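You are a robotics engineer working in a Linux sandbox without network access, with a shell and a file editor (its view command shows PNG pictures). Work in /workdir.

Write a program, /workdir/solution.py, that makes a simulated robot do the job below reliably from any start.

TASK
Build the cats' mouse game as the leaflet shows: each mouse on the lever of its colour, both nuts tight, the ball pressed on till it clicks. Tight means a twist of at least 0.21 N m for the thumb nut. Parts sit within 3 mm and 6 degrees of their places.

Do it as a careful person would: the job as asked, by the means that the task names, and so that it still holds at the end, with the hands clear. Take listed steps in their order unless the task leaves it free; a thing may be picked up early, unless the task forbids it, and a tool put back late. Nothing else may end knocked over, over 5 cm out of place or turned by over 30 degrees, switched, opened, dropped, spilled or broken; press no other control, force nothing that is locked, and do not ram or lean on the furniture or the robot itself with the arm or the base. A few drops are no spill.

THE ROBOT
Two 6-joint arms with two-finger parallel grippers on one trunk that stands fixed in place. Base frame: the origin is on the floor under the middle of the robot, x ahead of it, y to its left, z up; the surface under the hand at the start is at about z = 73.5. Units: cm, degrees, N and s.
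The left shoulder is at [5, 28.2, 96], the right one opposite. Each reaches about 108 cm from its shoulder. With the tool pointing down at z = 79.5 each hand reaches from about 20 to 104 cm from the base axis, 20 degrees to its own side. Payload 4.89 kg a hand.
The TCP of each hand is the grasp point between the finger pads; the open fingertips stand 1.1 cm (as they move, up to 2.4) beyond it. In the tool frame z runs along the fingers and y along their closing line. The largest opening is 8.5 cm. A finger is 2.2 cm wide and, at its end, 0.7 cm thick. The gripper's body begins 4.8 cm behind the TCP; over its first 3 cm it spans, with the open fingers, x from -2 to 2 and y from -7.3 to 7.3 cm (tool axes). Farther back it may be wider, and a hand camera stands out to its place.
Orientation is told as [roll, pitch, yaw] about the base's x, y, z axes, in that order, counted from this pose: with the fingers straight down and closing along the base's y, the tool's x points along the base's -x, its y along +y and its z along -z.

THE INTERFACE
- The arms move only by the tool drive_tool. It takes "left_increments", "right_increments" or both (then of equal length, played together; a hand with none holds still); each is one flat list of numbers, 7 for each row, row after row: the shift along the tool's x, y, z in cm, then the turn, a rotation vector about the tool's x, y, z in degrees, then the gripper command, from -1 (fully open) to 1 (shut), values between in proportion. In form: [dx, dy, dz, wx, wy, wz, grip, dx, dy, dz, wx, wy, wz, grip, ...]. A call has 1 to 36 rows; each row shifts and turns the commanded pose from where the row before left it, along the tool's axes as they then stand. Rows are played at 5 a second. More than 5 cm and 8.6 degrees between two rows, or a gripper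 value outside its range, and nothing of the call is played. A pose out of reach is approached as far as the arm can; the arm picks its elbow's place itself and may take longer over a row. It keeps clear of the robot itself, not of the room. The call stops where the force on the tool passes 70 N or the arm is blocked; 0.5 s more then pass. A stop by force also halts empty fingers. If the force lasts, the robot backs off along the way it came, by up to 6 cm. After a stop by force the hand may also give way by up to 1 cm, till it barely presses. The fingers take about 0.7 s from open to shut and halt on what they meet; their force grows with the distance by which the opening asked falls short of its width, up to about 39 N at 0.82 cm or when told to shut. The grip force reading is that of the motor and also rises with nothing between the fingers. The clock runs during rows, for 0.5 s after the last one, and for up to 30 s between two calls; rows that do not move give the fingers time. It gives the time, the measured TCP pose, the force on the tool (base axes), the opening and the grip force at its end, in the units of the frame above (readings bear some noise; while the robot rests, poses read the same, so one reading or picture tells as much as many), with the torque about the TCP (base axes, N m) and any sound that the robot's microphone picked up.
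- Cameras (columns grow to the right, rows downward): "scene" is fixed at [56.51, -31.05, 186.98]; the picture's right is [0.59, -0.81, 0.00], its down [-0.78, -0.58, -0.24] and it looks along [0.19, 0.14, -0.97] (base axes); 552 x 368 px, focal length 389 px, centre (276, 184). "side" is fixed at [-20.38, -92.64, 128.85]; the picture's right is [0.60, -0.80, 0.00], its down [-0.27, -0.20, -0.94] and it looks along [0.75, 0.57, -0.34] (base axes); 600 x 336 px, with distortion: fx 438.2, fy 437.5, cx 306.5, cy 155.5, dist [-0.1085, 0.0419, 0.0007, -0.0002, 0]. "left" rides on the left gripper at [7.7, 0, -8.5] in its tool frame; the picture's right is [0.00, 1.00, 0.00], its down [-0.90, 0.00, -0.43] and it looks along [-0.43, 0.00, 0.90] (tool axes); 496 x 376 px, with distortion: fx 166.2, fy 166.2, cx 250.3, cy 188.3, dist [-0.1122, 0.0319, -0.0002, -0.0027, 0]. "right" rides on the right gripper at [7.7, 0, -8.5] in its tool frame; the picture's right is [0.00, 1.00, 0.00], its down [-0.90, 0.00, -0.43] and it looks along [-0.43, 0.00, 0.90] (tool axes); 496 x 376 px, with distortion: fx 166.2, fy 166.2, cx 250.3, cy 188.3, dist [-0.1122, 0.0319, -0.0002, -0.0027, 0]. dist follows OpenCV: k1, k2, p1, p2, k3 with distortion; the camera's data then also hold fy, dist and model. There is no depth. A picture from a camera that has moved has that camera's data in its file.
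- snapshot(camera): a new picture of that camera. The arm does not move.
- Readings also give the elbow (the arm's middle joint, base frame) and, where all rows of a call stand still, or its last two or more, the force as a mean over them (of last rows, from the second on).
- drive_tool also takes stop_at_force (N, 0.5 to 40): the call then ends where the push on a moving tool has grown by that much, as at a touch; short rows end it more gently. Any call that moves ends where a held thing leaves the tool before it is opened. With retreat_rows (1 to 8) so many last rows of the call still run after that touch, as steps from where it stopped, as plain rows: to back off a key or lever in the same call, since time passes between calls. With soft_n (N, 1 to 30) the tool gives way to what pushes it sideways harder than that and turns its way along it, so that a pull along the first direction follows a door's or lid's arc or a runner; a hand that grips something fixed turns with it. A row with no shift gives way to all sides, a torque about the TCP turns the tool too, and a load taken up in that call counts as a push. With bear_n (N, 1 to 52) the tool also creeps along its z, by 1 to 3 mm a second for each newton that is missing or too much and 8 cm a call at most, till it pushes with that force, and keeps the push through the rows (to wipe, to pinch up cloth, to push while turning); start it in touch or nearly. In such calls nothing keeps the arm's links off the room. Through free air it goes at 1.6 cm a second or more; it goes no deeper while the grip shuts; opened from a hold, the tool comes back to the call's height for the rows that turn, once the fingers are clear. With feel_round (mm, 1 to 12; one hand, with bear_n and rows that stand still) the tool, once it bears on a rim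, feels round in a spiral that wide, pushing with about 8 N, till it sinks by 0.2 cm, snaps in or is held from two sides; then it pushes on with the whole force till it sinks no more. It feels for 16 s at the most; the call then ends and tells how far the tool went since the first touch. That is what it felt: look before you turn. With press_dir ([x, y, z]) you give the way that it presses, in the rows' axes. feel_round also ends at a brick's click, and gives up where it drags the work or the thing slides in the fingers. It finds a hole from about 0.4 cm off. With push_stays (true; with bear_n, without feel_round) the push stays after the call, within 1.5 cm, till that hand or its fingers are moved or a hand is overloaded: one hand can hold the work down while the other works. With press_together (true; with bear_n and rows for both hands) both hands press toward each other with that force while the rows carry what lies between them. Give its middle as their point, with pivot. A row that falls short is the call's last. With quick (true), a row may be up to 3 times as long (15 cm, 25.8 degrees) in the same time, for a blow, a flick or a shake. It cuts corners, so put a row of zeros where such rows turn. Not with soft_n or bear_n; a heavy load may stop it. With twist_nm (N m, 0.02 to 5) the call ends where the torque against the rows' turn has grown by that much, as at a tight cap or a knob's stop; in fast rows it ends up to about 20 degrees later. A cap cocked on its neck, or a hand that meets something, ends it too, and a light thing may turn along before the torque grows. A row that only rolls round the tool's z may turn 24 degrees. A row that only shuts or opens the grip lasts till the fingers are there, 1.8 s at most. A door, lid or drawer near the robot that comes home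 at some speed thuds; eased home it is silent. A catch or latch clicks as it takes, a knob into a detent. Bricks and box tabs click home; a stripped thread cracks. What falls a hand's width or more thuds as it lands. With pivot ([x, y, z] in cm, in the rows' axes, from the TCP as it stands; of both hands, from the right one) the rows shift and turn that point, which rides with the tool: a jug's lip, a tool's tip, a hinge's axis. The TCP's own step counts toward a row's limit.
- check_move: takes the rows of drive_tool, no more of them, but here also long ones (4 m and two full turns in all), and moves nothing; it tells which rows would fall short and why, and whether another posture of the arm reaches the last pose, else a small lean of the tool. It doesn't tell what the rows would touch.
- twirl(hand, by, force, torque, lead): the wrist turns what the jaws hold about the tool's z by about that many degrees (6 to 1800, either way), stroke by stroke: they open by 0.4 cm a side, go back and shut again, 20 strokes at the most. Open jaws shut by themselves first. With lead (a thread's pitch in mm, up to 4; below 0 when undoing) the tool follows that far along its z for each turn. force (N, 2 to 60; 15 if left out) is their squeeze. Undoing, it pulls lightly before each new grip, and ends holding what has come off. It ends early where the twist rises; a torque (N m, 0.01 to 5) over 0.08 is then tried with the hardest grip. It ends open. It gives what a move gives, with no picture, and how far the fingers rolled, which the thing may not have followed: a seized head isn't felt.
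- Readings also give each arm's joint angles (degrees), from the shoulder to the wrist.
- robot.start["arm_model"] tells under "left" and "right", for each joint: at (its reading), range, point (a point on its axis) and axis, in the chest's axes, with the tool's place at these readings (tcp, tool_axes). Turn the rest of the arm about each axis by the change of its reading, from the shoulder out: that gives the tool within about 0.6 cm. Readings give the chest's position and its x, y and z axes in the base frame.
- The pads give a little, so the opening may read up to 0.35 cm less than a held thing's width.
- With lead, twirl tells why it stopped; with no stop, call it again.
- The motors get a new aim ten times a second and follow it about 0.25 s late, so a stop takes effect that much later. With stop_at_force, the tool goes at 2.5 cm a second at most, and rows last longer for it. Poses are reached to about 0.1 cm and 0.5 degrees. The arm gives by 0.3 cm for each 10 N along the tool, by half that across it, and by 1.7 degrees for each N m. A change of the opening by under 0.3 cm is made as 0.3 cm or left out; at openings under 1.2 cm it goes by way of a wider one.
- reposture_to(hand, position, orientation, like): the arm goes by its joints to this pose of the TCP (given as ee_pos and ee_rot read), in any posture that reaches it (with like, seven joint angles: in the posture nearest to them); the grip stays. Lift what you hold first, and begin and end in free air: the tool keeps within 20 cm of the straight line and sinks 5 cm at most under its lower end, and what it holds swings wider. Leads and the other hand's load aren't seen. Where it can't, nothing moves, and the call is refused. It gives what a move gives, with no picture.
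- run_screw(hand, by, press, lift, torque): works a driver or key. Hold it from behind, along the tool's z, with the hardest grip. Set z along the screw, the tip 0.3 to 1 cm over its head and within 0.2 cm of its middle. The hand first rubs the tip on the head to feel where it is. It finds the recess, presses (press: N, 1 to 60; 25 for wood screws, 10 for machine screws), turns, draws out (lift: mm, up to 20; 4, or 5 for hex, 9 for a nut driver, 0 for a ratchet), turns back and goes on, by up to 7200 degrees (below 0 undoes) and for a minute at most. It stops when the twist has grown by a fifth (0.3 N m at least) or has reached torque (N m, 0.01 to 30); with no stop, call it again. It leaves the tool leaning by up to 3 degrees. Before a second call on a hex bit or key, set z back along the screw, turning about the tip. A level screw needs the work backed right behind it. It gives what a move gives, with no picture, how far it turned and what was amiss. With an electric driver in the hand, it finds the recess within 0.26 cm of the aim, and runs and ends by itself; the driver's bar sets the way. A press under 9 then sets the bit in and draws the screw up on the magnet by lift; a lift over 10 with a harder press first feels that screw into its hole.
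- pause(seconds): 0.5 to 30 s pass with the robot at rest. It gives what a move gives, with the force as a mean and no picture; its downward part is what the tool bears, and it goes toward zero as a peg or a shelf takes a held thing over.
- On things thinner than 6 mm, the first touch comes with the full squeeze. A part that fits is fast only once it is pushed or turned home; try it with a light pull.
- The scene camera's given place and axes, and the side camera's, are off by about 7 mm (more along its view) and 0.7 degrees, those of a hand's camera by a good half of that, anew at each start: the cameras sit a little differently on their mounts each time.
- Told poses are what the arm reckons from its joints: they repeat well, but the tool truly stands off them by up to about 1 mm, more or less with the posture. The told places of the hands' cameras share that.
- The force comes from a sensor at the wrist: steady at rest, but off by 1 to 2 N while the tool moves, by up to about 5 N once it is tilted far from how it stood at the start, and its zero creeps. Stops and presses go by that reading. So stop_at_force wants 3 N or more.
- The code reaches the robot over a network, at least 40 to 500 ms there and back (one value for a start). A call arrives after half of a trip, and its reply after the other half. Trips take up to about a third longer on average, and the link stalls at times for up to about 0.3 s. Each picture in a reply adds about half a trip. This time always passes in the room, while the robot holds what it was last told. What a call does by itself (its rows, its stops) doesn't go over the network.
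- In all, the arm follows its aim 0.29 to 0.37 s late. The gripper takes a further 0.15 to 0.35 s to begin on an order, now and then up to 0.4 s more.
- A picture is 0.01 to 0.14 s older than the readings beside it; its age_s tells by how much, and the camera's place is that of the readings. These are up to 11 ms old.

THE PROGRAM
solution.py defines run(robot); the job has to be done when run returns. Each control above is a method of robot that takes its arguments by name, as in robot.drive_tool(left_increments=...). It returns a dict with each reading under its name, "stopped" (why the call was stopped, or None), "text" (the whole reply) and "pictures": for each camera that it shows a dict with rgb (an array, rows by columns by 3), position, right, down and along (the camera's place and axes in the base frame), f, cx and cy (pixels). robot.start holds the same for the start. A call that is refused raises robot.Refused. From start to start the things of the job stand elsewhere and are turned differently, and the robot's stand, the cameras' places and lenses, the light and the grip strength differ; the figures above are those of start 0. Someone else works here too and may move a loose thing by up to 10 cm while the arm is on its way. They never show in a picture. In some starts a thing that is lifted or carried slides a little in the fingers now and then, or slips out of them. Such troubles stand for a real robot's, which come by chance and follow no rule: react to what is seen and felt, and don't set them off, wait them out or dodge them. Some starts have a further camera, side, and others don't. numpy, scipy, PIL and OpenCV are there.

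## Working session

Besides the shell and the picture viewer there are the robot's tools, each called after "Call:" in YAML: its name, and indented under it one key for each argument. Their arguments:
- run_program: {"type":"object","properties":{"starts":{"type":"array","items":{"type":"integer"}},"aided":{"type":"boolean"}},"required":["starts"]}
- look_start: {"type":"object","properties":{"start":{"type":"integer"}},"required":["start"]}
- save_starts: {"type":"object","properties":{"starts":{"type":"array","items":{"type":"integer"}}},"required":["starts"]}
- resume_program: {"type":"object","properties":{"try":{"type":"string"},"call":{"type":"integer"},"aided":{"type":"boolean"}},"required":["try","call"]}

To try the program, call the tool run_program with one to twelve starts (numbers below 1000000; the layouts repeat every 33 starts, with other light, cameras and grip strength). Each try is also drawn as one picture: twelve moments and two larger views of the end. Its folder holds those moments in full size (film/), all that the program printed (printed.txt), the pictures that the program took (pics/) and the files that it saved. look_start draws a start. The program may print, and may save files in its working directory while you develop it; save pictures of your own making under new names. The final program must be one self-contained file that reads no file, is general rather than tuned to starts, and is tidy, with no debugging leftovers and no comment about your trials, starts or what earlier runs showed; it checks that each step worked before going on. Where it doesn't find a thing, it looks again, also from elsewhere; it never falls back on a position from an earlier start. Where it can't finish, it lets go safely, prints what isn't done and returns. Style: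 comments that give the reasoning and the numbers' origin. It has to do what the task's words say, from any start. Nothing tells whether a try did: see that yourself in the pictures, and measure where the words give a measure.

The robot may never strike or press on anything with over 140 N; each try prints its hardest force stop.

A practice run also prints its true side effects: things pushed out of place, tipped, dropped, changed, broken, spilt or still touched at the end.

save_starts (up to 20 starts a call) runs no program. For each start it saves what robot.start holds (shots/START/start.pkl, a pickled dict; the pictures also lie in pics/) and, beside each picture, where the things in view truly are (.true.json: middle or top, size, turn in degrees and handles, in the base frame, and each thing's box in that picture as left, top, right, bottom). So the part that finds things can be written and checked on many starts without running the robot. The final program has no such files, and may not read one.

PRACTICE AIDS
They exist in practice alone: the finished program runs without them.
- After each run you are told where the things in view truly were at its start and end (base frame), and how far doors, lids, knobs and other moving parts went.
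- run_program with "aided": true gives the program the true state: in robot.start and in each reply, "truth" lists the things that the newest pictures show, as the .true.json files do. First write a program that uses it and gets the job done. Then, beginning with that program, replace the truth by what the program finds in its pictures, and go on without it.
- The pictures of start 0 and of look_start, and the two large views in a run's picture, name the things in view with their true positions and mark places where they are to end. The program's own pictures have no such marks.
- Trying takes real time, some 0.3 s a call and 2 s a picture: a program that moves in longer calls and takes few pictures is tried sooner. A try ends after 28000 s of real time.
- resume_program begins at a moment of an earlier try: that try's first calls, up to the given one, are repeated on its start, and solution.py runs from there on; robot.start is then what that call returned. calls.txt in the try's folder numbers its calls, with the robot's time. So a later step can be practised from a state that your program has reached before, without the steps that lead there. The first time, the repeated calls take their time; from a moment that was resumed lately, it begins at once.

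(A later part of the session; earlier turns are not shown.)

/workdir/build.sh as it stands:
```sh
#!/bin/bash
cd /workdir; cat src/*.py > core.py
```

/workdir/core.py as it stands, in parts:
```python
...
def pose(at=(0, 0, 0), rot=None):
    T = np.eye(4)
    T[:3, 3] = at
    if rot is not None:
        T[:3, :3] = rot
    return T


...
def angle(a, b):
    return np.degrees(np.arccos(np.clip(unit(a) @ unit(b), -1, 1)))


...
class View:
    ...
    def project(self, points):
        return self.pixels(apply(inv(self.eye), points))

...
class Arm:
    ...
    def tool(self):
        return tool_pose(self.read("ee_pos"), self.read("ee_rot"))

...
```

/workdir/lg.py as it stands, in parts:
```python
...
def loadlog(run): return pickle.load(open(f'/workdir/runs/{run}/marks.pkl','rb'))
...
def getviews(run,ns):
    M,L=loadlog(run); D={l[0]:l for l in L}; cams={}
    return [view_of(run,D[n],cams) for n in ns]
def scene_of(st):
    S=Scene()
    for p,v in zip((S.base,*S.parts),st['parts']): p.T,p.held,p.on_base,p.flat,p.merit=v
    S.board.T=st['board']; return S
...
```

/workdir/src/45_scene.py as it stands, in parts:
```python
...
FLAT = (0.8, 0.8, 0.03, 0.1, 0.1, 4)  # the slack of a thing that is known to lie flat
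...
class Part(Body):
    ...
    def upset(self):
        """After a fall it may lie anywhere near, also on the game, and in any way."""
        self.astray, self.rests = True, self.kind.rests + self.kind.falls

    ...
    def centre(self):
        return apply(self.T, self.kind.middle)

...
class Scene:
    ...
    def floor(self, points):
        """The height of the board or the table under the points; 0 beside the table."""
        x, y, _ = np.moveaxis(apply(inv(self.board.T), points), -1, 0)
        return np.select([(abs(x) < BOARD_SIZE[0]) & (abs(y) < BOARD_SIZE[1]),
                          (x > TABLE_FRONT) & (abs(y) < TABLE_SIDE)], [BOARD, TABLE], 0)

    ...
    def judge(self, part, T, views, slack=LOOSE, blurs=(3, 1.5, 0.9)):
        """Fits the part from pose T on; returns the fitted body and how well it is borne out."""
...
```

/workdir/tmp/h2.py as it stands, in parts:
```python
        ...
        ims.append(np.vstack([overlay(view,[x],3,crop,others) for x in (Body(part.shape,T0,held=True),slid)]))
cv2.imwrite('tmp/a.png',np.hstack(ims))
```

```bash
cd /workdir; cat src/20_parts.py; grep -n "thread\|twirl\| nut \[" runs/03[34]_*/log.txt | grep -v start55 | cut -c1-150
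```

```text
# ----------------------------------------------------------------------------------------------
# The hand and the parts, as measured in close-up pictures. Edges are bevelled, so the sizes that
# match the pictures are some 0.04 cm under the round figures.
# ----------------------------------------------------------------------------------------------


def finger_reach(opening):
    """How far the fingertips stand beyond the TCP: they swing on links, out as they close.
    Measured by touching the table at these openings."""
    return np.interp(opening, (0, 0.9, 2.1, 3.4, 5.1, 6.85, 7.7, 8.5),
                     (2.36, 2.38, 2.35, 2.26, 2.02, 1.64, 1.38, 1.06))


def gripper(opening):
    return _gripper(round(float(opening), 1))


@lru_cache(maxsize=None)
def _gripper(opening):
    """The hand in the tool frame. Its first two solids are the fingers."""
    half, tip = opening / 2, finger_reach(opening)
    hand = Shape()
    # Felt out at an edge: 0.6 behind its end a finger is 1.25 thick.
    finger = [(half, tip), (half + 0.72, tip), (half + 1.27, tip - 0.5), (half + 1.3, tip - 3.8),
              (half, tip - 3.8)]
    links = [(half + 0.2, tip - 3.8), (half + 1.3, tip - 3.5), (half + 3.0, tip - 4.2),
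             (7.0, np.interp(opening, (0, 8.5), (-6.2, -8.8))), (4, -9), (0.6, -9), (0.6, -5.5)]
    for section, width in (finger, 1.1), (links, 1.95):
        for s in (-1, 1):
            hand.solid([(x, s * y, z) for x in (-width, width) for y, z in section])
    hand.solid([(x, y, z) for x in (-2, 2) for y in (-3.3, 3.3) for z in (-4.8, -9)])  # palm
    return hand


# What lies behind the camera's view: the gripper's body, its plug box, the camera on its stalk.
HAND_BACK = Shape().solid(np.vstack([3.9 * ring(10) + z * Z for z in (-8.7, -20)]))
HAND_BACK.solid([(x, y, z) for x in (-5.7, -3) for y in (-1.3, 1.3) for z in (-8, -12)])
HAND_BACK.solid([(x, y, z) for y in (-1.6, 1.6) for x, z in [
    (6.6, -8.6), (9.3, -7.9), (10.3, -10.7), (7.6, -11.6), (3.5, -12.3), (3.5, -11)]])

# Places on the base: x points away from the paws, y from the post to the red lever, and the
# origin is under the middle of the plate.
PLATE = 1.4  # its thickness
MIDDLE = 4.5  # y of the middle of the four lanes
LANES = {"red": 12.0, "yellow": 7.0, "green": 2.0, "blue": -3.0}  # the leaflet's order
AXLE_X, STUD_X, WALL_X = -3.0, 4.5, 8.6
ENDS = (MIDDLE + 11.3, MIDDLE - 11.3)  # y of the keeper's pegs and of the studs
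POST = (-2.0, -14.0)


def base_shape():
    base = Shape().box((-9.95, 9.95), (-18, 18), (0, PLATE - 0.2), foot=0.3)  # well rounded
    bearings = [(-1.37, 1.37), (3.63, 6.37), (-6.37, -3.63), (8.64, 12.47), (-12.47, -8.64)]
    for span in np.add(bearings, MIDDLE):
        for cheek in (-1.2, -0.43), (0.43, 1.2):
            base.box(np.add(cheek, AXLE_X), span, (PLATE, 4.53), foot=0)
    for y, out in zip(ENDS, (1, -1)):
        base.lathe([(0.36, 4.5), (0.36, 6.05)], pose((AXLE_X, y, 0)), foot=0)
        base.lathe([(0.36, PLATE), (0.36, 9.12)], pose((STUD_X, y, 0)), foot=0)
        for x in (-1.8, 1.8):
            base.lathe([(0.22, PLATE), (0.22, 2.1)], pose((STUD_X + x, y, 0)), foot=0)
        base.box((7.72, 9.46), sorted((y + 1.3 * out, y + 1.8 * out)), (PLATE, 2.1), foot=0)
    base.box((5.4, 6.6), (MIDDLE - 9.5, MIDDLE + 9.5), (PLATE, 2.73), foot=0)  # the levers' rest
    base.box((7.15, 7.72), (MIDDLE - 9.5, MIDDLE + 9.5), (PLATE, 2.1), foot=0)
    base.box((9.46, 10.0), (MIDDLE - 13.1, MIDDLE + 13.1), (PLATE, 2.1), foot=0)
    base.lathe([(0.8, PLATE), (0.8, 17.3)], pose((*POST, 0)), foot=0)
    return base.lathe([(0.41, 17.3), (0.41, 18.65)], pose((*POST, 0)), foot=0)


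def lever_shape():
    """The paw is at -x, the mouse's peg at +x."""
    lever = Shape().box((-8.05, 8.22), (-1, 1), (0, 1.03), foot=0.3)
    lever.lathe([(1.57, 1.03), (1.57, 1.53)], pose((-6.68, 0, 0)))
    lever.lathe([(0.36, 1.03), (0.36, 2.55)], pose((6.2, 0, 0)), own=False, foot=0)
    return lever.lathe([(0.27, -2.05), (0.27, 2.05)], pose((-1.3, 0, 0.6), turn(X, 90)), own=False)


def slab(x, y, z, holes=()):
    """A box with its origin in the middle and through holes given as (x, y, radius)."""
    shape = Shape().box((-x / 2, x / 2), (-y / 2, y / 2), (-z / 2, z / 2), foot=0.3)
    for hx, hy, radius in holes:
        for side in (1, -1):
            shape.hole((hx, hy, side * z / 2), radius, side)
    return shape


def drum_shape():
    rim = [(2.57, 1.6), (2.54, 1.8), (2.42, 1.94), (2.2, 2.0)]  # the last turn of its rope
    drum = Shape().lathe([(r, -z) for r, z in rim[::-1]] + rim)
    return drum.hole((0, 0, 2), 0.84).hole((0, 0, -2), 0.84, -1)


def nut_shape():
    """The origin is the middle of the disc, which stands on a hub."""
    nut = Shape().lathe([(1.35, -0.48), (1.35, 0.48)]).lathe([(0.76, -1.0), (0.76, -0.48)], foot=0.5)
    return nut.hole((0, 0, 0.48), 0.37).hole((0, 0, -1.0), 0.37, -1)


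# Points on a mouse's ears and eyes. It looks along -x, at the paw of its lever.
EARS = np.array([(0.5, side * y, z) for side in (1, -1)
                 for y, z in ((1.05, 3.65), (1.1, 3.4), (1.3, 3.5), (1.3, 3.2))])
EYES = np.array([(-0.88, side * 0.41, 3.59) for side in (1, -1)])


def mouse_shape():
    mouse = Shape().lathe([(1.34, 0), (1.33, 2.0), (1.25, 2.6), (1.1, 3.2), (0.86, 3.7), (0.6, 4.1),
                           (0.24, 4.52)], foot=0.3).hole((0, 0, 0), 0.45, -1)
    nose = Shape().lathe([(0.21, 4.46), (0.21, 4.6), (0.14, 4.71), (0.04, 4.76)], own=False, foot=0)
    return mouse.join(nose, np.eye(4))


def ball_shape(weight=1.0):
    """The origin is the ball's centre; the collar points to -z. weight is that of the sphere."""
    a = np.radians(np.linspace(-42, 90, 13))
    ball = Shape().lathe(1.99 * np.c_[np.cos(a), np.sin(a)], weight=weight, foot=0)
    return ball.lathe([(1.32, -2.84), (1.32, -1.4)], own=False).hole((0, 0, -2.84), 0.45, -1)


class Kind:
    """What all parts of one sort share.

    same:  the turns that leave it looking and fitting as before
    rests: the ways it can lie on a flat top, the way it is built in first: its turn, and the
           height at which its outline is sharpest from above
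    falls: the same for the ways in which it lies only after a fall
    grips: point and direction of each line along which the fingers may close, and the width there
    depths: how far past that line the fingertips may go
    soft:  whether the grip squashes it
    """

    def __init__(self, shape, same, rests, grips, depths, falls=(), round_=False, soft=False):
        self.shape, self.grips, self.depths = shape, grips, depths
        self.round, self.soft = round_, soft
        self.middle = (shape.cloud.min(0) + shape.cloud.max(0)) / 2
        self.size = np.linalg.norm(shape.cloud, axis=1).max()
        self.long = self.size > 5
        self.thinnest = min(*np.ptp(shape.cloud, axis=0), *(width for *_, width in grips))
        self.same = np.array([pose(rot=R) for R in same])
        self.rests, self.falls = ([(pose((0, 0, -(shape.cloud @ R[2]).min()), R), level)
                                   for R, level in ways] for ways in (rests, falls))

    def yaws(self, rest, step):
        """The turns on the floor, a step apart, that differ for a part that rests so."""
        twins = (rest @ self.same @ inv(rest))[:, 2, 2] > 0.999
        return np.arange(0, 360 / twins.sum() - 1, step)


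LEVEL = np.eye(3)
HALF_TURNS = [LEVEL, turn(X, 180), turn(Y, 180), turn(Z, 180)]
SPINS = [turn(Z, a) for a in range(0, 360, 15)]
FLIPS_AND_SPINS = SPINS + [R @ turn(X, 180) for R in SPINS]

THIN = (-0.2, 0, 0.15, 0.3, 0.4)  # a flat part leaves the fingertips little room over the table

KINDS = {
    "base": Kind(base_shape(), [LEVEL], [(LEVEL, PLATE)],
                 [((AXLE_X, MIDDLE - 5, 3.6), *way) for way in ((Y, 2.75), (X, 2.4))], (0.5, 1.0)),
    # A fallen lever lies on its peg and its paw, and it may lean on an end of its axle as well.
    "lever": Kind(lever_shape(), [LEVEL], [(LEVEL, 1.1)],
                  [((x, 0, 0.52), *way) for x in (2.2, 4.0, -3.7, 6.8)
                   for way in ((Y, 2.0), (Z, 1.05))], THIN,
                  [(turn(Y, -4) @ turn(X, 180), 2.0), (turn(X, 133), 2.2), (turn(X, -133), 2.2)]),
    "keeper": Kind(slab(2.36, 24.94, 1.16, [(0, y, 0.45) for y in (-11.3, 11.3)]), HALF_TURNS,
                   [(LEVEL, 1.2)], [((0, y, 0), *way) for y in (0, 5, -5, 9, -9)
                                    for way in ((X, 2.4), (Z, 1.2))], THIN, [(turn(Y, 90), 2.4)]),
    "mouse": Kind(mouse_shape(), [LEVEL], [(LEVEL, 2.2), (turn(Y, 92), 1.5)],
                  [*(((0, 0, 1.5), R[1], 2.7) for R in SPINS[:12]), ((0, 0, 2.25), Z, 4.5)],
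                  (0.3, 0.6, 1.0), round_=True),
    "block": Kind(slab(5.54, 2.38, 5.44, [(0, 0, 0.43), (-1.8, 0, 0.33), (1.8, 0, 0.33)]),
                  HALF_TURNS, [(LEVEL, 5.5), (turn(X, 90), 2.4), (turn(Y, 90), 5.6)],
                  [((0, 0, 0), X, 5.6), ((0, 0, 0), Y, 2.4)], (-0.6, -0.3, 0, 0.3)),
    "wall": Kind(slab(1.55, 24.8, 5.47), HALF_TURNS, [(LEVEL, 5.5), (turn(Y, 90), 1.6)],
                 [*(((0, y, 1.5), X, 1.6) for y in (0, 3, -3, 6, -6, 10, -10)),
                  *(((0, y, 0), Z, 5.5) for y in (0, 5, -5, 9, -9))], (0, 0.5, 1.0)),
    "lid": Kind(slab(5.58, 25.58, 1.16, [(0, y, 1.81) for y in (-7.5, -2.5, 2.5, 7.5)]
                     + [(0, y, 0.42) for y in (-11.3, 11.3)]), HALF_TURNS,
                [(LEVEL, 1.2)], [*(((0, y, 0), X, 5.6) for y in (0, 5, -5, 10, -10)),
                                 *(((1.5, y, 0), Z, 1.2) for y in (0, 5, -5))], THIN,
                [(turn(Y, 90), 5.6)]),
    "nut": Kind(nut_shape(), SPINS, [(LEVEL, 1.4), (turn(Y, 90), 1.5)],
                [((0, 0, 0), Y, 2.8)], (0.2, 0.45, 0.7),
                [(turn(Y, 180), 1.0), (turn(Y, 41), 1.5)], round_=True),
    "drum": Kind(drum_shape(), FLIPS_AND_SPINS, [(LEVEL, 4.0), (turn(Y, 90), 3.0)],
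                 [((0, 0, 0), Y, 5.2)], (0.4, 0.8, 1.2), round_=True),
    # Lying, the ball leans on its collar's rim: 2.84 cos 75 + 1.32 sin 75 is its radius.
    "ball": Kind(ball_shape(), SPINS, [(LEVEL, 3.0), (turn(Y, 75), 2.2)], [((0, 0, 0), Y, 4.0)],
                 (0.5, 0.8, 1.1, 1.4), round_=True, soft=True),
}

# Colours as ln(red / green), ln(green / blue) and ln(brightness), less those of the wood around.
COLOURS = {
    "red": (0.55, -0.14, -0.3), "yellow": (0.03, 0.39, 0.1), "green": (-0.55, 0.18, -0.28),
    "blue": (-0.38, -0.58, -0.25), "teal": (-0.68, -0.23, -0.3), "beige": (-0.01, 0.09, 0.06),
    "white": (-0.12, -0.16, 0.45), "brown": (0.12, 0.0, -0.56), "cheese": (-0.01, 0.37, 0.19),
    "brass": (0.12, 0.46, -0.55), "pink": (0.25, -0.3, 0.1), "beech": (0.04, 0.04, 0.07),
    "ear": (0.12, -0.28, 0.2),
}
runs/033_start35/log.txt:204:[519] holds brass nut [ 76.32 -40.28  75.13] [  0.22 -37.21   0.61] merit 0.87 lean 0 flat True
runs/033_start35/log.txt:205:[519] plan brass nut [ 76.32 -40.28  75.13] merit 0.87 lean 0 flat True None
runs/033_start35/log.txt:209:[534] holds brass nut [74.91 21.13 75.13] [-2.19 24.17  1.11] merit 0.87 lean 0 flat True
runs/033_start35/log.txt:210:[534] plan brass nut [74.91 21.13 75.13] merit 0.87 lean 0 flat True 0.1
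runs/033_start35/log.txt:216:[550]    thread [0. 0. 0.] 0.71 [-0.09  0.01  0.58]
runs/033_start35/log.txt:217:[554]    nut [ 4.42 15.88  9.85] 0.89 [0.16 0.01 0.24]
runs/033_start35/log.txt:218:[556]    twirl [-0.03  0.12  0.21] [   0.6    1.  -159.8] ['fingers rolled: 1060.0', 'strokes: 7']
runs/033_start35/log.txt:219:[559]    nut [ 4.42 15.87  9.49] 0.84 [ 0.18 -0.06  0.12]
runs/033_start35/log.txt:220:[561]    twirl [-0.01  0.12 -0.2 ] [  0.7  -0.1 -26.6] ['fingers rolled: 980.0', 'strokes: 8', 'stopped: the twist at the
runs/033_start35/log.txt:223:[569] holds brass nut [70.66 38.61 74.51] [-7.08 41.46 -0.11] merit 0.85 lean 42 flat False
runs/033_start35/log.txt:224:[569] plan brass nut [70.66 38.61 74.51] merit 0.85 lean 42 flat False None
runs/033_start35/log.txt:228:[585] holds brass nut [ 74.72 -26.86  75.12] [ -1.74 -23.92   0.97] merit 0.89 lean 0 flat True
runs/033_start35/log.txt:229:[585] plan brass nut [ 74.72 -26.86  75.12] merit 0.89 lean 0 flat True 0.0
runs/033_start35/log.txt:234:[601]    thread [0. 0. 0.] 1.18 [-0.16  0.02  0.75]
runs/033_start35/log.txt:235:[605]    nut [ 4.34 -6.74 10.05] 0.8 [-0.16  0.09  0.41]
runs/033_start35/log.txt:236:[607]    twirl [-0.13  0.02  0.11] [  -0.2    0.5 -140.3] ['fingers rolled: 1040.0', 'strokes: 7']
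runs/033_start35/log.txt:237:[610]    nut [ 4.33 -6.75  9.7 ] 0.77 [0.01 0.07 0.47]
runs/033_start35/log.txt:238:[612]    twirl [-0.17  0.06 -0.06] [  0.4   0.  -50.4] ['fingers rolled: 986.0', 'strokes: 8', 'stopped: the twist at the
runs/033_start36/log.txt:146:[392] holds brass nut [64.94 32.91 74.26] [-16.04  46.    -0.41] merit 0.92 lean 0 flat True
runs/033_start36/log.txt:147:[392] plan brass nut [64.94 32.91 74.26] merit 0.92 lean 0 flat True 0.2
runs/033_start36/log.txt:152:[408]    thread [0. 0. 0.] 0.67 [0.01 0.2  0.62]
runs/033_start36/log.txt:153:[412]    nut [ 4.48 15.85  9.93] 0.89 [-0.05  0.04  0.39]
runs/033_start36/log.txt:154:[414]    twirl [0.01 0.18 0.1 ] [   0.1    0.6 -170.1] ['fingers rolled: 1070.0', 'strokes: 7']
runs/033_start36/log.txt:155:[417]    nut [ 4.45 15.83  9.61] 0.83 [-0.12 -0.01  0.31]
runs/033_start36/log.txt:156:[419]    twirl [-0.02  0.17 -0.21] [ 0.8 -0.6 -1.1] ['fingers rolled: 943.0', 'strokes: 8', 'stopped: the twist at the wr
runs/033_start36/log.txt:159:[428] holds brass nut [ 64.3  -54.99  74.24] [-16.95 -41.84   0.13] merit 0.93 lean 0 flat True
runs/033_start36/log.txt:160:[428] plan brass nut [ 64.3  -54.99  74.24] merit 0.93 lean 0 flat True 0.1
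runs/033_start36/log.txt:165:[444]    thread [0. 0. 0.] 0.78 [-0.06 -0.02  0.68]
runs/033_start36/log.txt:166:[448]    nut [ 4.38 -6.74 10.01] 0.88 [-0.12  0.03  0.31]
runs/033_start36/log.txt:167:[450]    twirl [-0.04 -0.    0.16] [  -0.5    0.1 -149.5] ['fingers rolled: 1050.0', 'strokes: 7']
runs/033_start36/log.txt:168:[453]    nut [ 4.38 -6.75  9.64] 0.85 [-0.02  0.    0.35]
runs/033_start36/log.txt:169:[455]    twirl [-0.03  0.01 -0.15] [  0.3   1.5 -31. ] ['fingers rolled: 969.0', 'strokes: 8', 'stopped: the twist at the
runs/033_start39/log.txt:142:[373] holds brass nut [71.01 36.03 74.27] [-10.7   54.12  -0.05] merit 0.93 lean 0 flat True
runs/033_start39/log.txt:143:[373] plan brass nut [71.01 36.03 74.27] merit 0.93 lean 0 flat True None
runs/033_start39/log.txt:147:[387] holds brass nut [75.84 11.93 75.17] [-6.11 29.97  0.84] merit 0.95 lean 0 flat True
runs/033_start39/log.txt:148:[387] plan brass nut [75.84 11.93 75.17] merit 0.95 lean 0 flat True 0.6
runs/033_start39/log.txt:153:[406]    thread [0. 0. 0.] 1.28 [-0.09 -0.02  0.77]
runs/033_start39/log.txt:154:[410]    nut [ 4.33 15.77 10.06] 0.9 [-0.09  0.02  0.46]
runs/033_start39/log.txt:155:[412]    twirl [-0.04  0.04  0.29] [   0.     0.3 -129.4] ['fingers rolled: 1030.0', 'strokes: 7']
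runs/033_start39/log.txt:156:[415]    nut [ 4.35 15.78  9.69] 0.88 [-0.01 -0.02  0.26]
runs/033_start39/log.txt:157:[417]    twirl [-0.04  0.04 -0.01] [ -0.4   0.7 -55.1] ['fingers rolled: 973.0', 'strokes: 8', 'stopped: the twist at the
runs/033_start39/log.txt:160:[425] holds brass nut [ 69.33 -60.76  75.14] [-13.32 -42.87   0.6 ] merit 0.91 lean 0 flat True
runs/033_start39/log.txt:161:[425] plan brass nut [ 69.33 -60.76  75.14] merit 0.91 lean 0 flat True 0.0
runs/033_start39/log.txt:166:[441]    thread [0. 0. 0.] 0.7 [0.01 0.03 0.66]
runs/033_start39/log.txt:167:[445]    nut [ 4.41 -6.78  9.87] 0.83 [-0.09  0.01  0.27]
runs/033_start39/log.txt:168:[447]    twirl [-0.01  0.02  0.01] [  -0.4   -0.4 -149. ] ['fingers rolled: 1050.0', 'strokes: 7']
runs/033_start39/log.txt:169:[450]    nut [ 4.39 -6.79  9.53] 0.89 [-0.13  0.03  0.32]
runs/033_start39/log.txt:170:[452]    twirl [-0.02  0.02 -0.21] [ -0.3   0.2 -32. ] ['fingers rolled: 967.0', 'strokes: 8', 'stopped: the twist at the
runs/033_start43/log.txt:143:[381] holds brass nut [85.74 33.82 74.25] [ 3.83 51.97  0.13] merit 0.95 lean 0 flat True
runs/033_start43/log.txt:144:[381] plan brass nut [85.74 33.82 74.25] merit 0.95 lean 0 flat True None
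runs/033_start43/log.txt:148:[395] holds brass nut [69.89 19.83 75.16] [-12.05  38.01   0.88] merit 0.95 lean 0 flat True
runs/033_start43/log.txt:149:[395] plan brass nut [69.89 19.83 75.16] merit 0.95 lean 0 flat True 0.5
runs/033_start43/log.txt:154:[414]    thread [0. 0. 0.] 0.84 [-0.01 -0.02  0.82]
runs/033_start43/log.txt:155:[418]    nut [ 4.34 15.79 10.13] 0.86 [-0.09 -0.    0.55]
runs/033_start43/log.txt:156:[420]    twirl [-0.05 -0.02  0.12] [  -0.2    0.8 -130. ] ['fingers rolled: 1030.0', 'strokes: 7']
runs/033_start43/log.txt:157:[423]    nut [ 4.4  15.78  9.68] 0.81 [-0.01  0.01  0.38]
runs/033_start43/log.txt:158:[425]    twirl [-0.06 -0.01 -0.04] [  0.1  -0.5 -44.5] ['fingers rolled: 976.0', 'strokes: 8', 'stopped: the twist at the
runs/033_start43/log.txt:161:[433] holds brass nut [ 69.53 -60.13  75.12] [-12.66 -41.93   0.68] merit 0.94 lean 0 flat True
runs/033_start43/log.txt:162:[433] plan brass nut [ 69.53 -60.13  75.12] merit 0.94 lean 0 flat True 0.0
runs/033_start43/log.txt:167:[449]    thread [0. 0. 0.] 1.1 [-0.12 -0.11  0.71]
runs/033_start43/log.txt:168:[453]    nut [ 4.38 -6.82  9.95] 0.85 [-0.13 -0.03  0.34]
runs/033_start43/log.txt:169:[455]    twirl [-0.16 -0.14  0.1 ] [  -0.9    0.2 -149.9] ['fingers rolled: 1050.0', 'strokes: 7']
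runs/033_start43/log.txt:170:[458]    nut [ 4.38 -6.83  9.57] 0.78 [0.02 0.12 0.28]
runs/033_start43/log.txt:171:[460]    twirl [-0.15 -0.04 -0.11] [ -0.5  -0.1 -32.4] ['fingers rolled: 970.0', 'strokes: 8', 'stopped: the twist at the
runs/033_start44/log.txt:144:[377] holds brass nut [69.55 20.51 75.15] [-11.22  33.61   0.63] merit 0.86 lean 0 flat True
runs/033_start44/log.txt:145:[377] plan brass nut [69.55 20.51 75.15] merit 0.86 lean 0 flat True 0.2
runs/033_start44/log.txt:150:[393]    thread [0. 0. 0.] 1.15 [0.09 0.05 0.62]
runs/033_start44/log.txt:151:[397]    nut [ 4.45 15.78 10.08] 0.87 [-0.1  -0.03  0.39]
runs/033_start44/log.txt:152:[399]    twirl [ 0.04 -0.    0.12] [  -0.8    0.3 -170.6] ['fingers rolled: 1070.0', 'strokes: 7']
runs/033_start44/log.txt:153:[402]    nut [ 4.49 15.77  9.64] 0.87 [-0.11  0.12  0.27]
runs/033_start44/log.txt:154:[404]    twirl [ 0.02 -0.02 -0.26] [ -0.7   0.7 -68.7] ['fingers rolled: 1018.0', 'strokes: 8', 'stopped: the twist at th
runs/033_start44/log.txt:157:[413] holds brass nut [ 64.4  -54.77  74.25] [-16.65 -41.64  -0.39] merit 0.90 lean 0 flat True
runs/033_start44/log.txt:158:[413] plan brass nut [ 64.4  -54.77  74.25] merit 0.90 lean 0 flat True None
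runs/033_start44/log.txt:162:[427] holds brass nut [ 81.59 -38.9   75.14] [  0.65 -25.9    0.62] merit 0.93 lean 0 flat True
runs/033_start44/log.txt:163:[427] plan brass nut [ 81.59 -38.9   75.14] merit 0.93 lean 0 flat True 0.0
runs/033_start44/log.txt:168:[443]    thread [0. 0. 0.] 0.78 [0.14 0.   0.71]
runs/033_start44/log.txt:169:[447]    nut [ 4.44 -6.83  9.9 ] 0.85 [-0.12 -0.03  0.28]
runs/033_start44/log.txt:170:[449]    twirl [ 0.02 -0.02  0.23] [   0.7   -0.3 -140.3] ['fingers rolled: 1040.0', 'strokes: 7']
runs/033_start44/log.txt:171:[452]    nut [ 4.42 -6.82  9.56] 0.9 [-0.18  0.06  0.2 ]
runs/033_start44/log.txt:172:[454]    twirl [ 0.05 -0.03 -0.11] [  0.1  -0.5 -38. ] ['fingers rolled: 988.0', 'strokes: 8', 'stopped: the twist at the
runs/034_start5/log.txt:155:[423] holds brass nut [79.81 26.37 75.15] [-2.47 44.33  1.01] merit 0.92 lean 0 flat True
runs/034_start5/log.txt:156:[423] plan brass nut [79.81 26.37 75.15] merit 0.92 lean 0 flat True None
runs/034_start5/log.txt:162:[447] holds brass nut [79.86 26.44 75.16] [-2.51 44.44  0.8 ] merit 0.91 lean 0 flat True
runs/034_start5/log.txt:163:[447] plan brass nut [79.86 26.44 75.16] merit 0.91 lean 0 flat True None
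runs/034_start5/log.txt:167:[461] holds brass nut [71.79 18.15 75.15] [-10.53  36.11   0.78] merit 0.94 lean 0 flat True
runs/034_start5/log.txt:168:[461] plan brass nut [71.79 18.15 75.15] merit 0.94 lean 0 flat True 0.5
runs/034_start5/log.txt:174:[481]    thread [0. 0. 0.] 1.2 [-0.23 -0.1   0.67]
runs/034_start5/log.txt:175:[485]    nut [ 4.43 15.75 10.07] 0.93 [-0.01 -0.02  0.28]
runs/034_start5/log.txt:176:[487]    twirl [-0.22 -0.05  0.15] [   0.6    0.5 -129.3] ['fingers rolled: 1030.0', 'strokes: 7']
runs/034_start5/log.txt:177:[490]    nut [ 4.46 15.75  9.68] 0.89 [ 0.11 -0.03  0.22]
runs/034_start5/log.txt:178:[492]    twirl [-0.18 -0.05 -0.09] [  0.1   0.5 -64.5] ['fingers rolled: 974.0', 'strokes: 8', 'stopped: the twist at the 
runs/034_start5/log.txt:181:[500] holds brass nut [ 70.64 -59.73  75.13] [-11.44 -41.8    0.56] merit 0.85 lean 0 flat True
runs/034_start5/log.txt:182:[500] plan brass nut [ 70.64 -59.73  75.13] merit 0.85 lean 0 flat True 0.2
runs/034_start5/log.txt:188:[517]    thread [0. 0. 0.] 0.73 [-0.09  0.02  0.7 ]
runs/034_start5/log.txt:189:[521]    nut [ 4.32 -6.83 10.05] 0.87 [-0.2   0.01  0.26]
runs/034_start5/log.txt:190:[523]    twirl [-0.    0.05  0.28] [   0.1    0.6 -150.9] ['fingers rolled: 1050.0', 'strokes: 7']
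runs/034_start5/log.txt:191:[526]    nut [ 4.33 -6.82  9.68] 0.86 [-0.17 -0.01  0.16]
runs/034_start5/log.txt:192:[528]    twirl [-0.07  0.02  0.06] [  0.3   0.8 -18.3] ['fingers rolled: 968.0', 'strokes: 8', 'stopped: the twist at the 
runs/034_start51/log.txt:166:[428] holds brass nut [77.81 37.88 74.25] [-3.65 50.98  0.2 ] merit 0.92 lean 0 flat True
runs/034_start51/log.txt:167:[428] plan brass nut [77.81 37.88 74.25] merit 0.92 lean 0 flat True 0.2
runs/034_start51/log.txt:172:[444]    thread [0. 0. 0.] 0.67 [-0.04  0.11  0.61]
runs/034_start51/log.txt:173:[448]    nut [ 4.37 15.84  9.93] 0.87 [-0.14 -0.    0.46]
runs/034_start51/log.txt:174:[450]    twirl [-0.03  0.1   0.07] [  -0.6    0.1 -170. ] ['fingers rolled: 1070.0', 'strokes: 7']
runs/034_start51/log.txt:175:[453]    nut [ 4.4  15.83  9.53] 0.86 [-0.09  0.03  0.37]
runs/034_start51/log.txt:176:[455]    twirl [ 0.02  0.11 -0.25] [ 0.9  1.  10. ] ['fingers rolled: 938.0', 'strokes: 8', 'stopped: the twist at the wr
runs/034_start51/log.txt:179:[464] holds brass nut [ 65.5  -54.15  74.26] [-15.12 -41.28  -0.08] merit 0.91 lean 13 flat False
runs/034_start51/log.txt:180:[464] plan brass nut [ 65.5  -54.15  74.26] merit 0.91 lean 13 flat False None
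runs/034_start51/log.txt:185:[479] holds brass nut [ 81.95 -39.39  75.12] [  1.23 -26.4    0.73] merit 0.92 lean 0 flat True
runs/034_start51/log.txt:186:[479] plan brass nut [ 81.95 -39.39  75.12] merit 0.92 lean 0 flat True 0.1
runs/034_start51/log.txt:191:[495]    thread [0. 0. 0.] 0.68 [-0.15  0.12  0.65]
runs/034_start51/log.txt:192:[499]    nut [ 4.41 -6.72  9.9 ] 0.8 [-0.05  0.05  0.23]
runs/034_start51/log.txt:193:[501]    twirl [-0.12  0.17  0.11] [  -0.7   -0.5 -140. ] ['fingers rolled: 1040.0', 'strokes: 7']
runs/034_start51/log.txt:194:[504]    nut [ 4.36 -6.72  9.61] 0.82 [0.03 0.   0.34]
runs/034_start51/log.txt:195:[506]    twirl [-0.07  0.14 -0.16] [  0.2   1.4 -39.4] ['fingers rolled: 975.0', 'strokes: 8', 'stopped: the twist at the
runs/034_start58/log.txt:160:[411] holds brass nut [64.37 26.39 74.24] [-13.39  29.5   -0.03] merit 0.89 lean 0 flat True
runs/034_start58/log.txt:161:[411] plan brass nut [64.37 26.39 74.24] merit 0.89 lean 0 flat True 0.1
runs/034_start58/log.txt:167:[428]    thread [0. 0. 0.] 0.93 [-0.29 -0.04  0.88]
runs/034_start58/log.txt:168:[432]    thread [0.15 0.08 0.  ] 1.32 [0.1  0.18 0.86]
runs/034_start58/log.txt:169:[436]    thread [0.   0.17 0.  ] 1.37 [-0.04  0.3   0.89]
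runs/034_start58/log.txt:170:[440]    thread [-0.15  0.08  0.  ] 1.37 [-0.14  0.07  1.34]
runs/034_start58/log.txt:171:[444]    thread [-0.15 -0.08  0.  ] 1.36 [-0.15 -0.16  1.34]
runs/034_start58/log.txt:172:[448]    thread [-0.   -0.17  0.  ] 1.36 [ 0.05 -0.17  1.34]
runs/034_start58/log.txt:173:[452]    thread [ 0.15 -0.09  0.  ] 1.33 [ 0.18 -0.11  1.36]
runs/034_start58/log.txt:174:[453] SETBACK a nut does not take its thread
runs/034_start58/log.txt:178:[473] holds brass nut [64.41 26.43 74.25] [-13.69  29.02  -0.14] merit 0.91 lean 0 flat True
runs/034_start58/log.txt:179:[473] plan brass nut [64.41 26.43 74.25] merit 0.91 lean 0 flat True 2.1
runs/034_start58/log.txt:185:[490]    thread [0. 0. 0.] 0.77 [-0.09 -0.04  0.72]
runs/034_start58/log.txt:186:[494]    nut [ 4.41 15.78 10.05] 0.83 [-0.04  0.03  0.44]
runs/034_start58/log.txt:187:[496]    twirl [-0.07 -0.02  0.1 ] [   0.3    0.6 -159.3] ['fingers rolled: 1060.0', 'strokes: 7']
runs/034_start58/log.txt:188:[499]    nut [ 4.41 15.81  9.68] 0.78 [-0.03  0.06  0.36]
runs/034_start58/log.txt:189:[501]    twirl [-0.05 -0.03 -0.16] [  0.3   1.2 -16.6] ['fingers rolled: 953.0', 'strokes: 8', 'stopped: the twist at the
runs/034_start58/log.txt:192:[510] holds brass nut [ 65.55 -44.9   74.06] [-12.   -42.31  -0.51] merit 0.73 lean 18 flat False
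runs/034_start58/log.txt:197:[520] holds brass nut [ 65.13 -44.86  74.33] [-12.43 -42.27  -0.24] merit 0.91 lean 12 flat False
runs/034_start58/log.txt:198:[520] plan brass nut [ 65.13 -44.86  74.33] merit 0.91 lean 12 flat False None
runs/034_start58/log.txt:203:[535] holds brass nut [ 87.82 -29.27  75.13] [ 10.13 -26.5    0.77] merit 0.95 lean 0 flat True
runs/034_start58/log.txt:204:[535] plan brass nut [ 87.82 -29.27  75.13] merit 0.95 lean 0 flat True 0.0
runs/034_start58/log.txt:209:[551]    thread [0. 0. 0.] 0.73 [0.05 0.06 0.68]
runs/034_start58/log.txt:210:[555]    nut [ 4.42 -6.8   9.96] 0.82 [-0.08 -0.02  0.32]
runs/034_start58/log.txt:211:[557]    twirl [0.06 0.07 0.15] [  -0.4    0.  -139.6] ['fingers rolled: 1040.0', 'strokes: 7']
runs/034_start58/log.txt:212:[560]    nut [ 4.41 -6.8   9.63] 0.83 [-0.03  0.02  0.29]
runs/034_start58/log.txt:213:[562]    twirl [ 0.03  0.12 -0.07] [  0.   1. -24.] ['fingers rolled: 958.0', 'strokes: 8', 'stopped: the twist at the wr
runs/034_start8/log.txt:150:[401] holds brass nut [74.98 37.07 74.23] [-7.42 55.17  0.33] merit 0.96 lean 0 flat True
runs/034_start8/log.txt:151:[401] plan brass nut [74.98 37.07 74.23] merit 0.96 lean 0 flat True None
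runs/034_start8/log.txt:156:[416] holds brass nut [79.74  8.18 75.15] [-2.5  26.3   0.98] merit 0.97 lean 0 flat True
runs/034_start8/log.txt:157:[416] plan brass nut [79.74  8.18 75.15] merit 0.97 lean 0 flat True 0.6
runs/034_start8/log.txt:162:[435]    thread [0. 0. 0.] 0.76 [-0.17 -0.03  0.69]
runs/034_start8/log.txt:163:[439]    nut [ 4.46 15.79  9.97] 0.9 [-0.03 -0.07  0.35]
runs/034_start8/log.txt:164:[441]    twirl [-0.12  0.04  0.2 ] [   0.1    0.8 -130.4] ['fingers rolled: 1030.0', 'strokes: 7']
runs/034_start8/log.txt:165:[444]    nut [ 4.44 15.8   9.63] 0.82 [ 0.1  -0.1   0.21]
runs/034_start8/log.txt:166:[446]    twirl [-0.08 -0.05 -0.09] [ -0.2   0.2 -38. ] ['fingers rolled: 975.0', 'strokes: 8', 'stopped: the twist at the 
runs/034_start8/log.txt:169:[454] holds brass nut [ 70.65 -59.83  75.14] [-11.36 -41.66   0.54] merit 0.94 lean 0 flat True
runs/034_start8/log.txt:170:[454] plan brass nut [ 70.65 -59.83  75.14] merit 0.94 lean 0 flat True 0.2
runs/034_start8/log.txt:176:[471]    thread [0. 0. 0.] 0.8 [-0.03  0.05  0.73]
runs/034_start8/log.txt:177:[475]    nut [ 4.38 -6.79  9.96] 0.82 [-0.12 -0.02  0.35]
runs/034_start8/log.txt:178:[477]    twirl [0.01 0.07 0.14] [  -0.9   -0.2 -149.4] ['fingers rolled: 1050.0', 'strokes: 7']
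runs/034_start8/log.txt:179:[480]    nut [ 4.37 -6.79  9.62] 0.86 [-0.1  -0.01  0.37]
runs/034_start8/log.txt:180:[482]    twirl [-0.01  0.06 -0.22] [ -0.3   0.1 -33.4] ['fingers rolled: 969.0', 'strokes: 8', 'stopped: the twist at the 
```

```bash
cd /workdir; cat src/30_vision.py | sed -n '1,400p'; python3 lg.py 034_start55 712 760 | grep snap | tr '\n' ' '; python3 lg.py 034_start55 930 990 | grep snap | tr '\n' ' '
```

```text
# ----------------------------------------------------------------------------------------------
# Vision: shapes are laid on the edges in the hand cameras' pictures.
# ----------------------------------------------------------------------------------------------

# The camera in the tool frame, as the task gives it.
MOUNT = pose((7.7, 0, -8.5), turn(Y, -25.48) @ turn(Z, 90))


class Camera:
    """A hand's camera. places are its told places in the tool frame. It truly sits about 4 mm and
    0.4 degrees off the told mount; error holds that."""

    def __init__(self):
        self.error, self.places, self.woods = np.zeros(6), [], []

    @property
    def offset(self):
        return pose(self.error[:3], Rotation.from_rotvec(self.error[3:], True).as_matrix())


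class View:
    """One picture of a hand camera, with the tool's pose and opening at that time."""

    def __init__(self, picture, camera, opening):
        self.camera, self.opening = camera, opening
        axes = np.array([picture["right"], picture["down"], picture["along"]], float).T
        told = pose(picture["position"], Rotation.from_matrix(axes).as_matrix())
        # The camera's told pose is less noisy than the tool's, so the tool's is taken from it.
        self.mount = pose(np.median(camera.places, axis=0), MOUNT[:3, :3])
        self.tool = told @ inv(self.mount)
        self.error = np.zeros(6)  # the arm's own error at this pose
        self.focal = np.array([picture["f"], picture.get("fy", picture["f"])])
        self.centre = np.array([picture["cx"], picture["cy"]])
        self.dist = np.array(picture.get("dist", np.zeros(5)), float)
        self.rgb = np.asarray(picture["rgb"])
        self.size = np.array(self.rgb.shape[1::-1])
        # Brightness and two colour differences. Colour counts for more: shadows have none.
        mix = np.array([[0.33, 0.33, 0.33], [1.1, -1.1, 0], [0.4, 0.4, -0.8]], np.float32)
        self.tones = cv2.transform(self.rgb.astype(np.float32), mix)
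        self.clear = np.ones(self.rgb.shape[:2], np.float32)  # where the hand is not in the way
        for corners in gripper(opening).corners:
            hull = cv2.convexHull(self.pixels(apply(inv(self.mount), corners)).astype(np.int32))
            cv2.fillConvexPoly(self.clear, hull, 0)
        self.clear = cv2.erode(self.clear, np.ones((9, 9)), borderValue=0)
        # Most of the work area is bare wood: it tells the exposure and the camera's colour cast.
        logs = cv2.transform(np.log(self.rgb.astype(np.float32) + 8),
                             np.array([[1, -1, 0], [0, 1, -1], [1 / 3] * 3], np.float32))
        spots = self.project(np.mgrid[66:101, -55:56, 74:75].reshape(3, -1).T)
        spots = spots[sample(self.clear, spots) > 0.5]
        if len(spots) > 100 or not camera.woods:
            camera.woods.append(np.median(sample(logs, spots), axis=0))
        wood = camera.woods[-1]
        self.colours = logs - np.r_[np.median(camera.woods, axis=0)[:2], wood[2]].astype(np.float32)

    @property
    def true_tool(self):
        return shifted(turned(self.tool, self.error[3:], self.tool[:3, 3]), self.error[:3])

    @property
    def eye(self):
        return self.true_tool @ self.mount @ self.camera.offset

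    def pixels(self, local):
        """Pixels of points given in the camera's frame."""
        k1, k2, p1, p2, k3 = self.dist
        flat = np.clip(local[..., :2] / np.maximum(local[..., 2:], 0.5), -3, 3)
        x, y = flat[..., 0], flat[..., 1]
        r2 = x * x + y * y
        gain = 1 + r2 * (k1 + r2 * (k2 + r2 * k3))
        bent = np.stack([x * gain + 2 * p1 * x * y + p2 * (r2 + 2 * x * x),
                         y * gain + p1 * (r2 + 2 * y * y) + 2 * p2 * x * y], -1)
        return bent * self.focal + self.centre

    def project(self, points):
        return self.pixels(apply(inv(self.eye), points))

    def rays(self, pixels):
        K = np.array([[self.focal[0], 0, self.centre[0]], [0, self.focal[1], self.centre[1]],
                      [0, 0, 1]])
        flat = cv2.undistortPointsIter(np.reshape(pixels, (-1, 1, 2)).astype(float), K, self.dist,
                                       None, None, (3, 30, 1e-6)).reshape(-1, 2)
        return unit(np.c_[flat, np.ones(len(flat))]) @ self.eye[:3, :3].T

    def inside(self, pixels, margin=4):
        return np.all((pixels > margin) & (pixels < self.size - 1 - margin), axis=-1)


def sample(image, pixels):
    flat = np.asarray(pixels, np.float32).reshape(-1, 2)
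    rows = np.pad(flat, ((0, -len(flat) % 256), (0, 0))).reshape(-1, 256, 2)
    if not len(rows):
        return np.zeros(pixels.shape[:-1] + image.shape[2:], np.float32)
    values = cv2.remap(image, rows, None, cv2.INTER_LINEAR, borderMode=cv2.BORDER_REPLICATE)
    return values.reshape(-1, *image.shape[2:])[:len(flat)].reshape(
        pixels.shape[:-1] + image.shape[2:])


def hidden(points, eye, shape, T, grow):
    """Which points the shape at pose T, grown by so much, hides from the eye."""
    points, eye = apply(inv(T), points), apply(inv(T), eye)
    sight = eye - points
    length = np.maximum(np.sum(sight * sight, 1), 1e-9)
    result = np.zeros(len(points), bool)
    for planes, middle, radius in shape.solids:
        nearest = np.clip(np.sum((middle - points) * sight, 1) / length, 0, 1)
        miss = points + nearest[:, None] * sight - middle
        k = np.flatnonzero((np.sum(miss * miss, 1) < (radius + max(grow, 0)) ** 2) & ~result)
        if len(k):
            height = points[k] @ planes[:, :3].T + planes[:, 3] - grow
            rate = sight[k] @ planes[:, :3].T + 1e-12
            cut = -height / rate
            enter = np.maximum(np.where(rate < 0, cut, 0).max(1), 0)
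            result[k] = enter < np.minimum(np.where(rate > 0, cut, 1).min(1), 1)
    return result


class Body:
    """A shape at a pose: in the base frame, or in the tool frame while `held`.

    slack is how far off the pose may be: along x, y, z (cm), then about them (degrees).
    """

    def __init__(self, shape, T, slack=(1, 1, 1, 10, 10, 10), held=False, part=None):
        self.shape, self.T, self.slack, self.held = shape, T, np.array(slack, float), held
        self.part = part  # the part that this is a trial of
        self.support, self.seen, self.doubt = 0.0, 0, self.slack

    def pose_in(self, view):
        return view.true_tool @ self.T if self.held else self.T


def outline(body, view, others):
    """The body's edge points that the view can see: rows of point and tangent (in the body's
    frame), weight, and 1 or -1 where the body's colour ends on the tangent's one or other side."""
    T = body.pose_in(view)
    eye = view.eye[:3, 3]
    own_eye = apply(inv(T), eye)
    edges, skin = body.shape.edges, body.shape.skin
    sight = unit(own_eye - edges[:, :3])
    first, second = np.sum(edges[:, 6:9] * sight, 1), np.sum(edges[:, 9:12] * sight, 1)
    outward = np.sign(np.sum(np.cross(edges[:, 3:6], sight) * (edges[:, 6:9] + edges[:, 9:12]), 1))
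    rim = np.minimum(first, second) < 0
    rows = np.c_[edges[:, :6], edges[:, 12], outward * rim * edges[:, 13]]
    # A face seen almost edge on merges with its neighbour, so its inner edge is left out.
    rows = rows[(np.maximum(first, second) > 0.02) & (rim | (np.minimum(first, second) > 0.12))
                & (edges[:, 12] > 0) & (np.abs(np.sum(edges[:, 3:6] * sight, 1)) < 0.96)]
    sight = unit(own_eye - skin[:, :3])
    grazing = (np.abs(np.sum(skin[:, 3:6] * sight, 1)) < 0.05) & (skin[:, 6] > 0)
    skin, sight = skin[grazing], sight[grazing]
    rows = np.r_[rows, np.c_[skin[:, :3], unit(np.cross(sight, skin[:, 3:6])), skin[:, 6:8]]]
    points = apply(T, rows[:, :3])
    local = apply(inv(view.eye), points)
    keep = view.inside(view.pixels(local)) & (local[:, 2] > 2)
    rows, points = rows[keep], points[keep]
    covers = [(body.shape, T, -0.04), (gripper(view.opening), view.true_tool, 0.1)]
    covers += [(o.shape, o.pose_in(view), 0.05) for o in others if o is not body]
    for cover in covers:
        keep = ~hidden(points, eye, *cover)
        rows, points = rows[keep], points[keep]
    return rows


class Trace:
    """The edges that one view shows along the normals of one body's outline."""

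    def __init__(self, body, view, rows, reach):
        self.body, self.view, self.rows = body, view, rows
        T = body.pose_in(view)
        points, tangents = apply(T, rows[:, :3]), rows[:, 3:6] @ T[:3, :3].T
        self.pixels = view.project(points)
        along = (view.project(points + 0.01 * tangents) - self.pixels) * 100
        # Points closer together than two pixels tell the same thing twice.
        self.weight = rows[:, 6] * np.minimum(np.linalg.norm(along, axis=1) * Shape.STEP / 2, 1)
        along = unit(along)
        self.normal = np.c_[-along[:, 1], along[:, 0]]
        offsets = np.arange(-reach - 1, reach + 1.01, 0.5)
        line = self.pixels[:, None] + offsets[:, None] * self.normal[:, None]
        profile = sum(sample(view.tones, line + s * along[:, None]) for s in (-1.2, 0, 1.2)) / 3
        slope = np.linalg.norm(profile[:, 3:] - profile[:, :-3], axis=2) / 1.5
        left, mid, right = slope[:, :-2], slope[:, 1:-1], slope[:, 2:]
        peaks = np.where((mid > left) & (mid >= right), mid, 0)
        best = np.argsort(-peaks, axis=1)[:, :4]
        left, mid, right, peak = (np.take_along_axis(a, best, 1) for a in (left, mid, right, peaks))
        fine = 0.5 * (left - right) / np.minimum(left - 2 * mid + right, -1e-6)
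        self.offsets = offsets[best] + 1.25 + 0.5 * np.clip(fine, -1, 1)
        # Grain alone gives slopes of 1 to 2 levels a pixel. Of two edges the stronger is likelier.
        self.strength = peak ** 4 / (peak ** 4 + 2.5 ** 4) * np.sqrt(peak / (peak[:, :1] + 1e-6))

    def residuals(self, blur):
        """How far each point is from its edge (px), its weight, and the derivative by the point."""
        points = apply(self.body.pose_in(self.view), self.rows[:, :3])
        moved = self.view.project(points[:, None] + np.r_[np.zeros((1, 3)), np.eye(3) * 1e-3])
        across = np.sum((moved - self.pixels[:, None]) * self.normal[:, None], 2)
        gaps = self.offsets - across[:, :1]
        likely = self.strength * np.exp(-0.5 * (gaps / blur) ** 2)
        total = likely.sum(1) + 1e-12
        self.match = likely.max(1)
        return (np.sum(likely * gaps, 1) / total, self.weight * total / (total + 0.15), points,
                (across[:, 1:] - across[:, :1]) * 1e3)


# How far a told pose may be off from picture to picture, and a camera from its told mount.
ARM_SLACK = np.array([0.03, 0.03, 0.03, 0.06, 0.06, 0.06])
MOUNT_SLACK = np.array([0.35, 0.35, 0.7, 0.4, 0.4, 0.4])


def fit(bodies, views, others=(), blurs=(3, 1.5, 0.8), cameras=()):
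    """Lays the bodies on the views' edges by robust least squares, from coarse to fine.

    `others` only hide things. The views' errors are fitted along, and those of `cameras`.
    Leaves in each body the share of its outline that met an edge and the doubt that remains.
    """
    unknowns = [*bodies, *views, *cameras]
    column = {id(u): np.arange(6) + 6 * k for k, u in enumerate(unknowns)}
    slack = np.concatenate([b.slack for b in bodies] + [ARM_SLACK] * len(views)
                           + [MOUNT_SLACK] * len(cameras))
    gone = np.concatenate([np.zeros(6 * len(bodies))] + [u.error for u in (*views, *cameras)])
    scene = [*bodies, *(o for o in others if not any(o is b for b in bodies))]

    def motion(points, slope, about, axes=np.eye(3)):
        return np.c_[slope @ axes, np.radians(np.cross(points - about, slope)) @ axes]

    for blur in blurs:
        traces = [Trace(b, v, outline(b, v, scene), np.ceil(2 * blur + 1))
                  for b in bodies for v in views]
        traces = [t for t in traces if len(t.rows) > 3]
        for _ in range(4):
            normal, pull = np.diag(slack ** -2.0), -gone / slack ** 2
            for trace in traces:
                body, view = trace.body, trace.view
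                gap, weight, points, slope = trace.residuals(blur)
                frame = view.true_tool[:3, :3] if body.held else np.eye(3)
                blocks = {id(body): motion(points, slope, body.pose_in(view)[:3, 3], frame)}
                if not body.held:
                    blocks[id(view)] = -motion(points, slope, view.true_tool[:3, 3])
                if id(view.camera) in column:
                    blocks[id(view.camera)] = -motion(points, slope, view.eye[:3, 3],
                                                      view.eye[:3, :3])
                k = np.concatenate([column[key] for key in blocks])
                J = np.hstack(list(blocks.values()))
                weighted = J.T * weight / max(blur, 0.8) ** 2
                normal[np.ix_(k, k)] += weighted @ J
                pull[k] += weighted @ gap
            step = np.linalg.solve(normal, pull)
            gone += step
            for body in bodies:
                s = step[column[id(body)]]
                body.T = shifted(turned(body.T, s[3:], body.T[:3, 3]), s[:3])
            for thing in (*views, *cameras):
                thing.error = gone[column[id(thing)]]
    doubt = np.sqrt(np.diag(np.linalg.inv(normal)))
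    for body in bodies:
        own = [t for t in traces if t.body is body]
        body.seen = sum(t.weight.sum() for t in own)
        body.support = sum(t.weight @ t.match for t in own) / max(body.seen, 1e-6)
        body.doubt = doubt[column[id(body)]]
    return traces
712 snap right 715 snap left 717 snap left 720 snap left 728 snap right 730 snap right 733 snap left 735 snap left 737 snap left 739 snap left 741 snap left 744 snap right 747 snap right 756 snap right 758 snap right 938 snap right 940 snap right 943 snap right 952 snap right 954 snap right 957 snap right 966 snap right 968 snap right 971 snap right 976 snap right 978 snap right 980 snap right 988 snap right 
```

```bash
cd /workdir; ./build.sh; cat > tmp/u5.py <<'E'
import sys; sys.path.insert(0,'/workdir')
from lg import *
run=sys.argv[1]; M,L=loadlog(run); D={l[0]:l for l in L}
tiles=[]
for ns,after in eval(sys.argv[2]):
    V=getviews(run,ns); S=scene_of(D[after][3]['state'])
    c=V[-1].project; nuts=[p for p in S.parts if p.sort=='nut' and p.on_base is None]
    p=min(nuts,key=lambda p:np.linalg.norm(p.centre-V[-1].tool[:3,3])); p.upset(); p.astray=False
    out=[]
    for rest in (p.rests[0][0],p.rests[2][0]):
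        T=pose((*p.centre[:2],S.floor(p.centre)))@rest
        b,m=S.judge(p,T,V,FLAT,(2,1.5,0.9)); b2,m2=S.judge(p,T,V)
        out.append(f"flat {m:.2f} seen {b.seen:.0f} | free {m2:.2f} dz {(b2.T-T)[2,3]:.2f} tilt {angle(b2.T[:3,2],T[:3,2]):.0f}")
    print(ns,'was',round(p.lean),*out,sep='   ')
    for v in V[-2:]:
        u=v.project(p.centre).astype(int); im=np.pad(v.rgb,((30,30),(30,30),(0,0)))[u[1]:u[1]+60,u[0]:u[0]+60]
        im=cv2.resize(im[:,:,::-1],None,fx=3,fy=3,interpolation=cv2.INTER_CUBIC); cv2.putText(im,str(v.n),(2,12),0,.45,(0,0,255)); tiles.append(im)
while len(tiles)%6: tiles.append(0*tiles[0])
cv2.imwrite('tmp/a.png',np.vstack([np.hstack(tiles[i:i+6]) for i in range(0,len(tiles),6)]))
E
python3 tmp/u5.py 034_start55 "[((715,717),720),((737,739,741),744),((756,758),761),((952,954),957),((966,968),971),((533,535),538+3),((677,679,681),684)]"
```

```text
(715, 717)   was   180   flat 0.78 seen 136 | free 0.85 dz -0.39 tilt 2   flat 0.86 seen 181 | free 0.86 dz 0.11 tilt 1
(737, 739, 741)   was   0   flat 0.75 seen 194 | free 0.83 dz -0.46 tilt 3   flat 0.85 seen 255 | free 0.84 dz 0.09 tilt 1
(756, 758)   was   180   flat 0.68 seen 136 | free 0.75 dz -0.48 tilt 13   flat 0.85 seen 178 | free 0.86 dz -0.06 tilt 2
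(952, 954)   was   180   flat 0.64 seen 131 | free 0.76 dz -0.49 tilt 13   flat 0.80 seen 173 | free 0.81 dz -0.08 tilt 1
(966, 968)   was   0   flat 0.64 seen 129 | free 0.85 dz -0.60 tilt 3   flat 0.81 seen 169 | free 0.80 dz -0.06 tilt 2
(533, 535)   was   0   flat 0.92 seen 140 | free 0.93 dz 0.07 tilt 2   flat 0.52 seen 183 | free 0.59 dz 0.48 tilt 10
(677, 679, 681)   was   0   flat 0.94 seen 203 | free 0.93 dz -0.12 tilt 1   flat 0.60 seen 268 | free 0.62 dz 0.34 tilt 4
```

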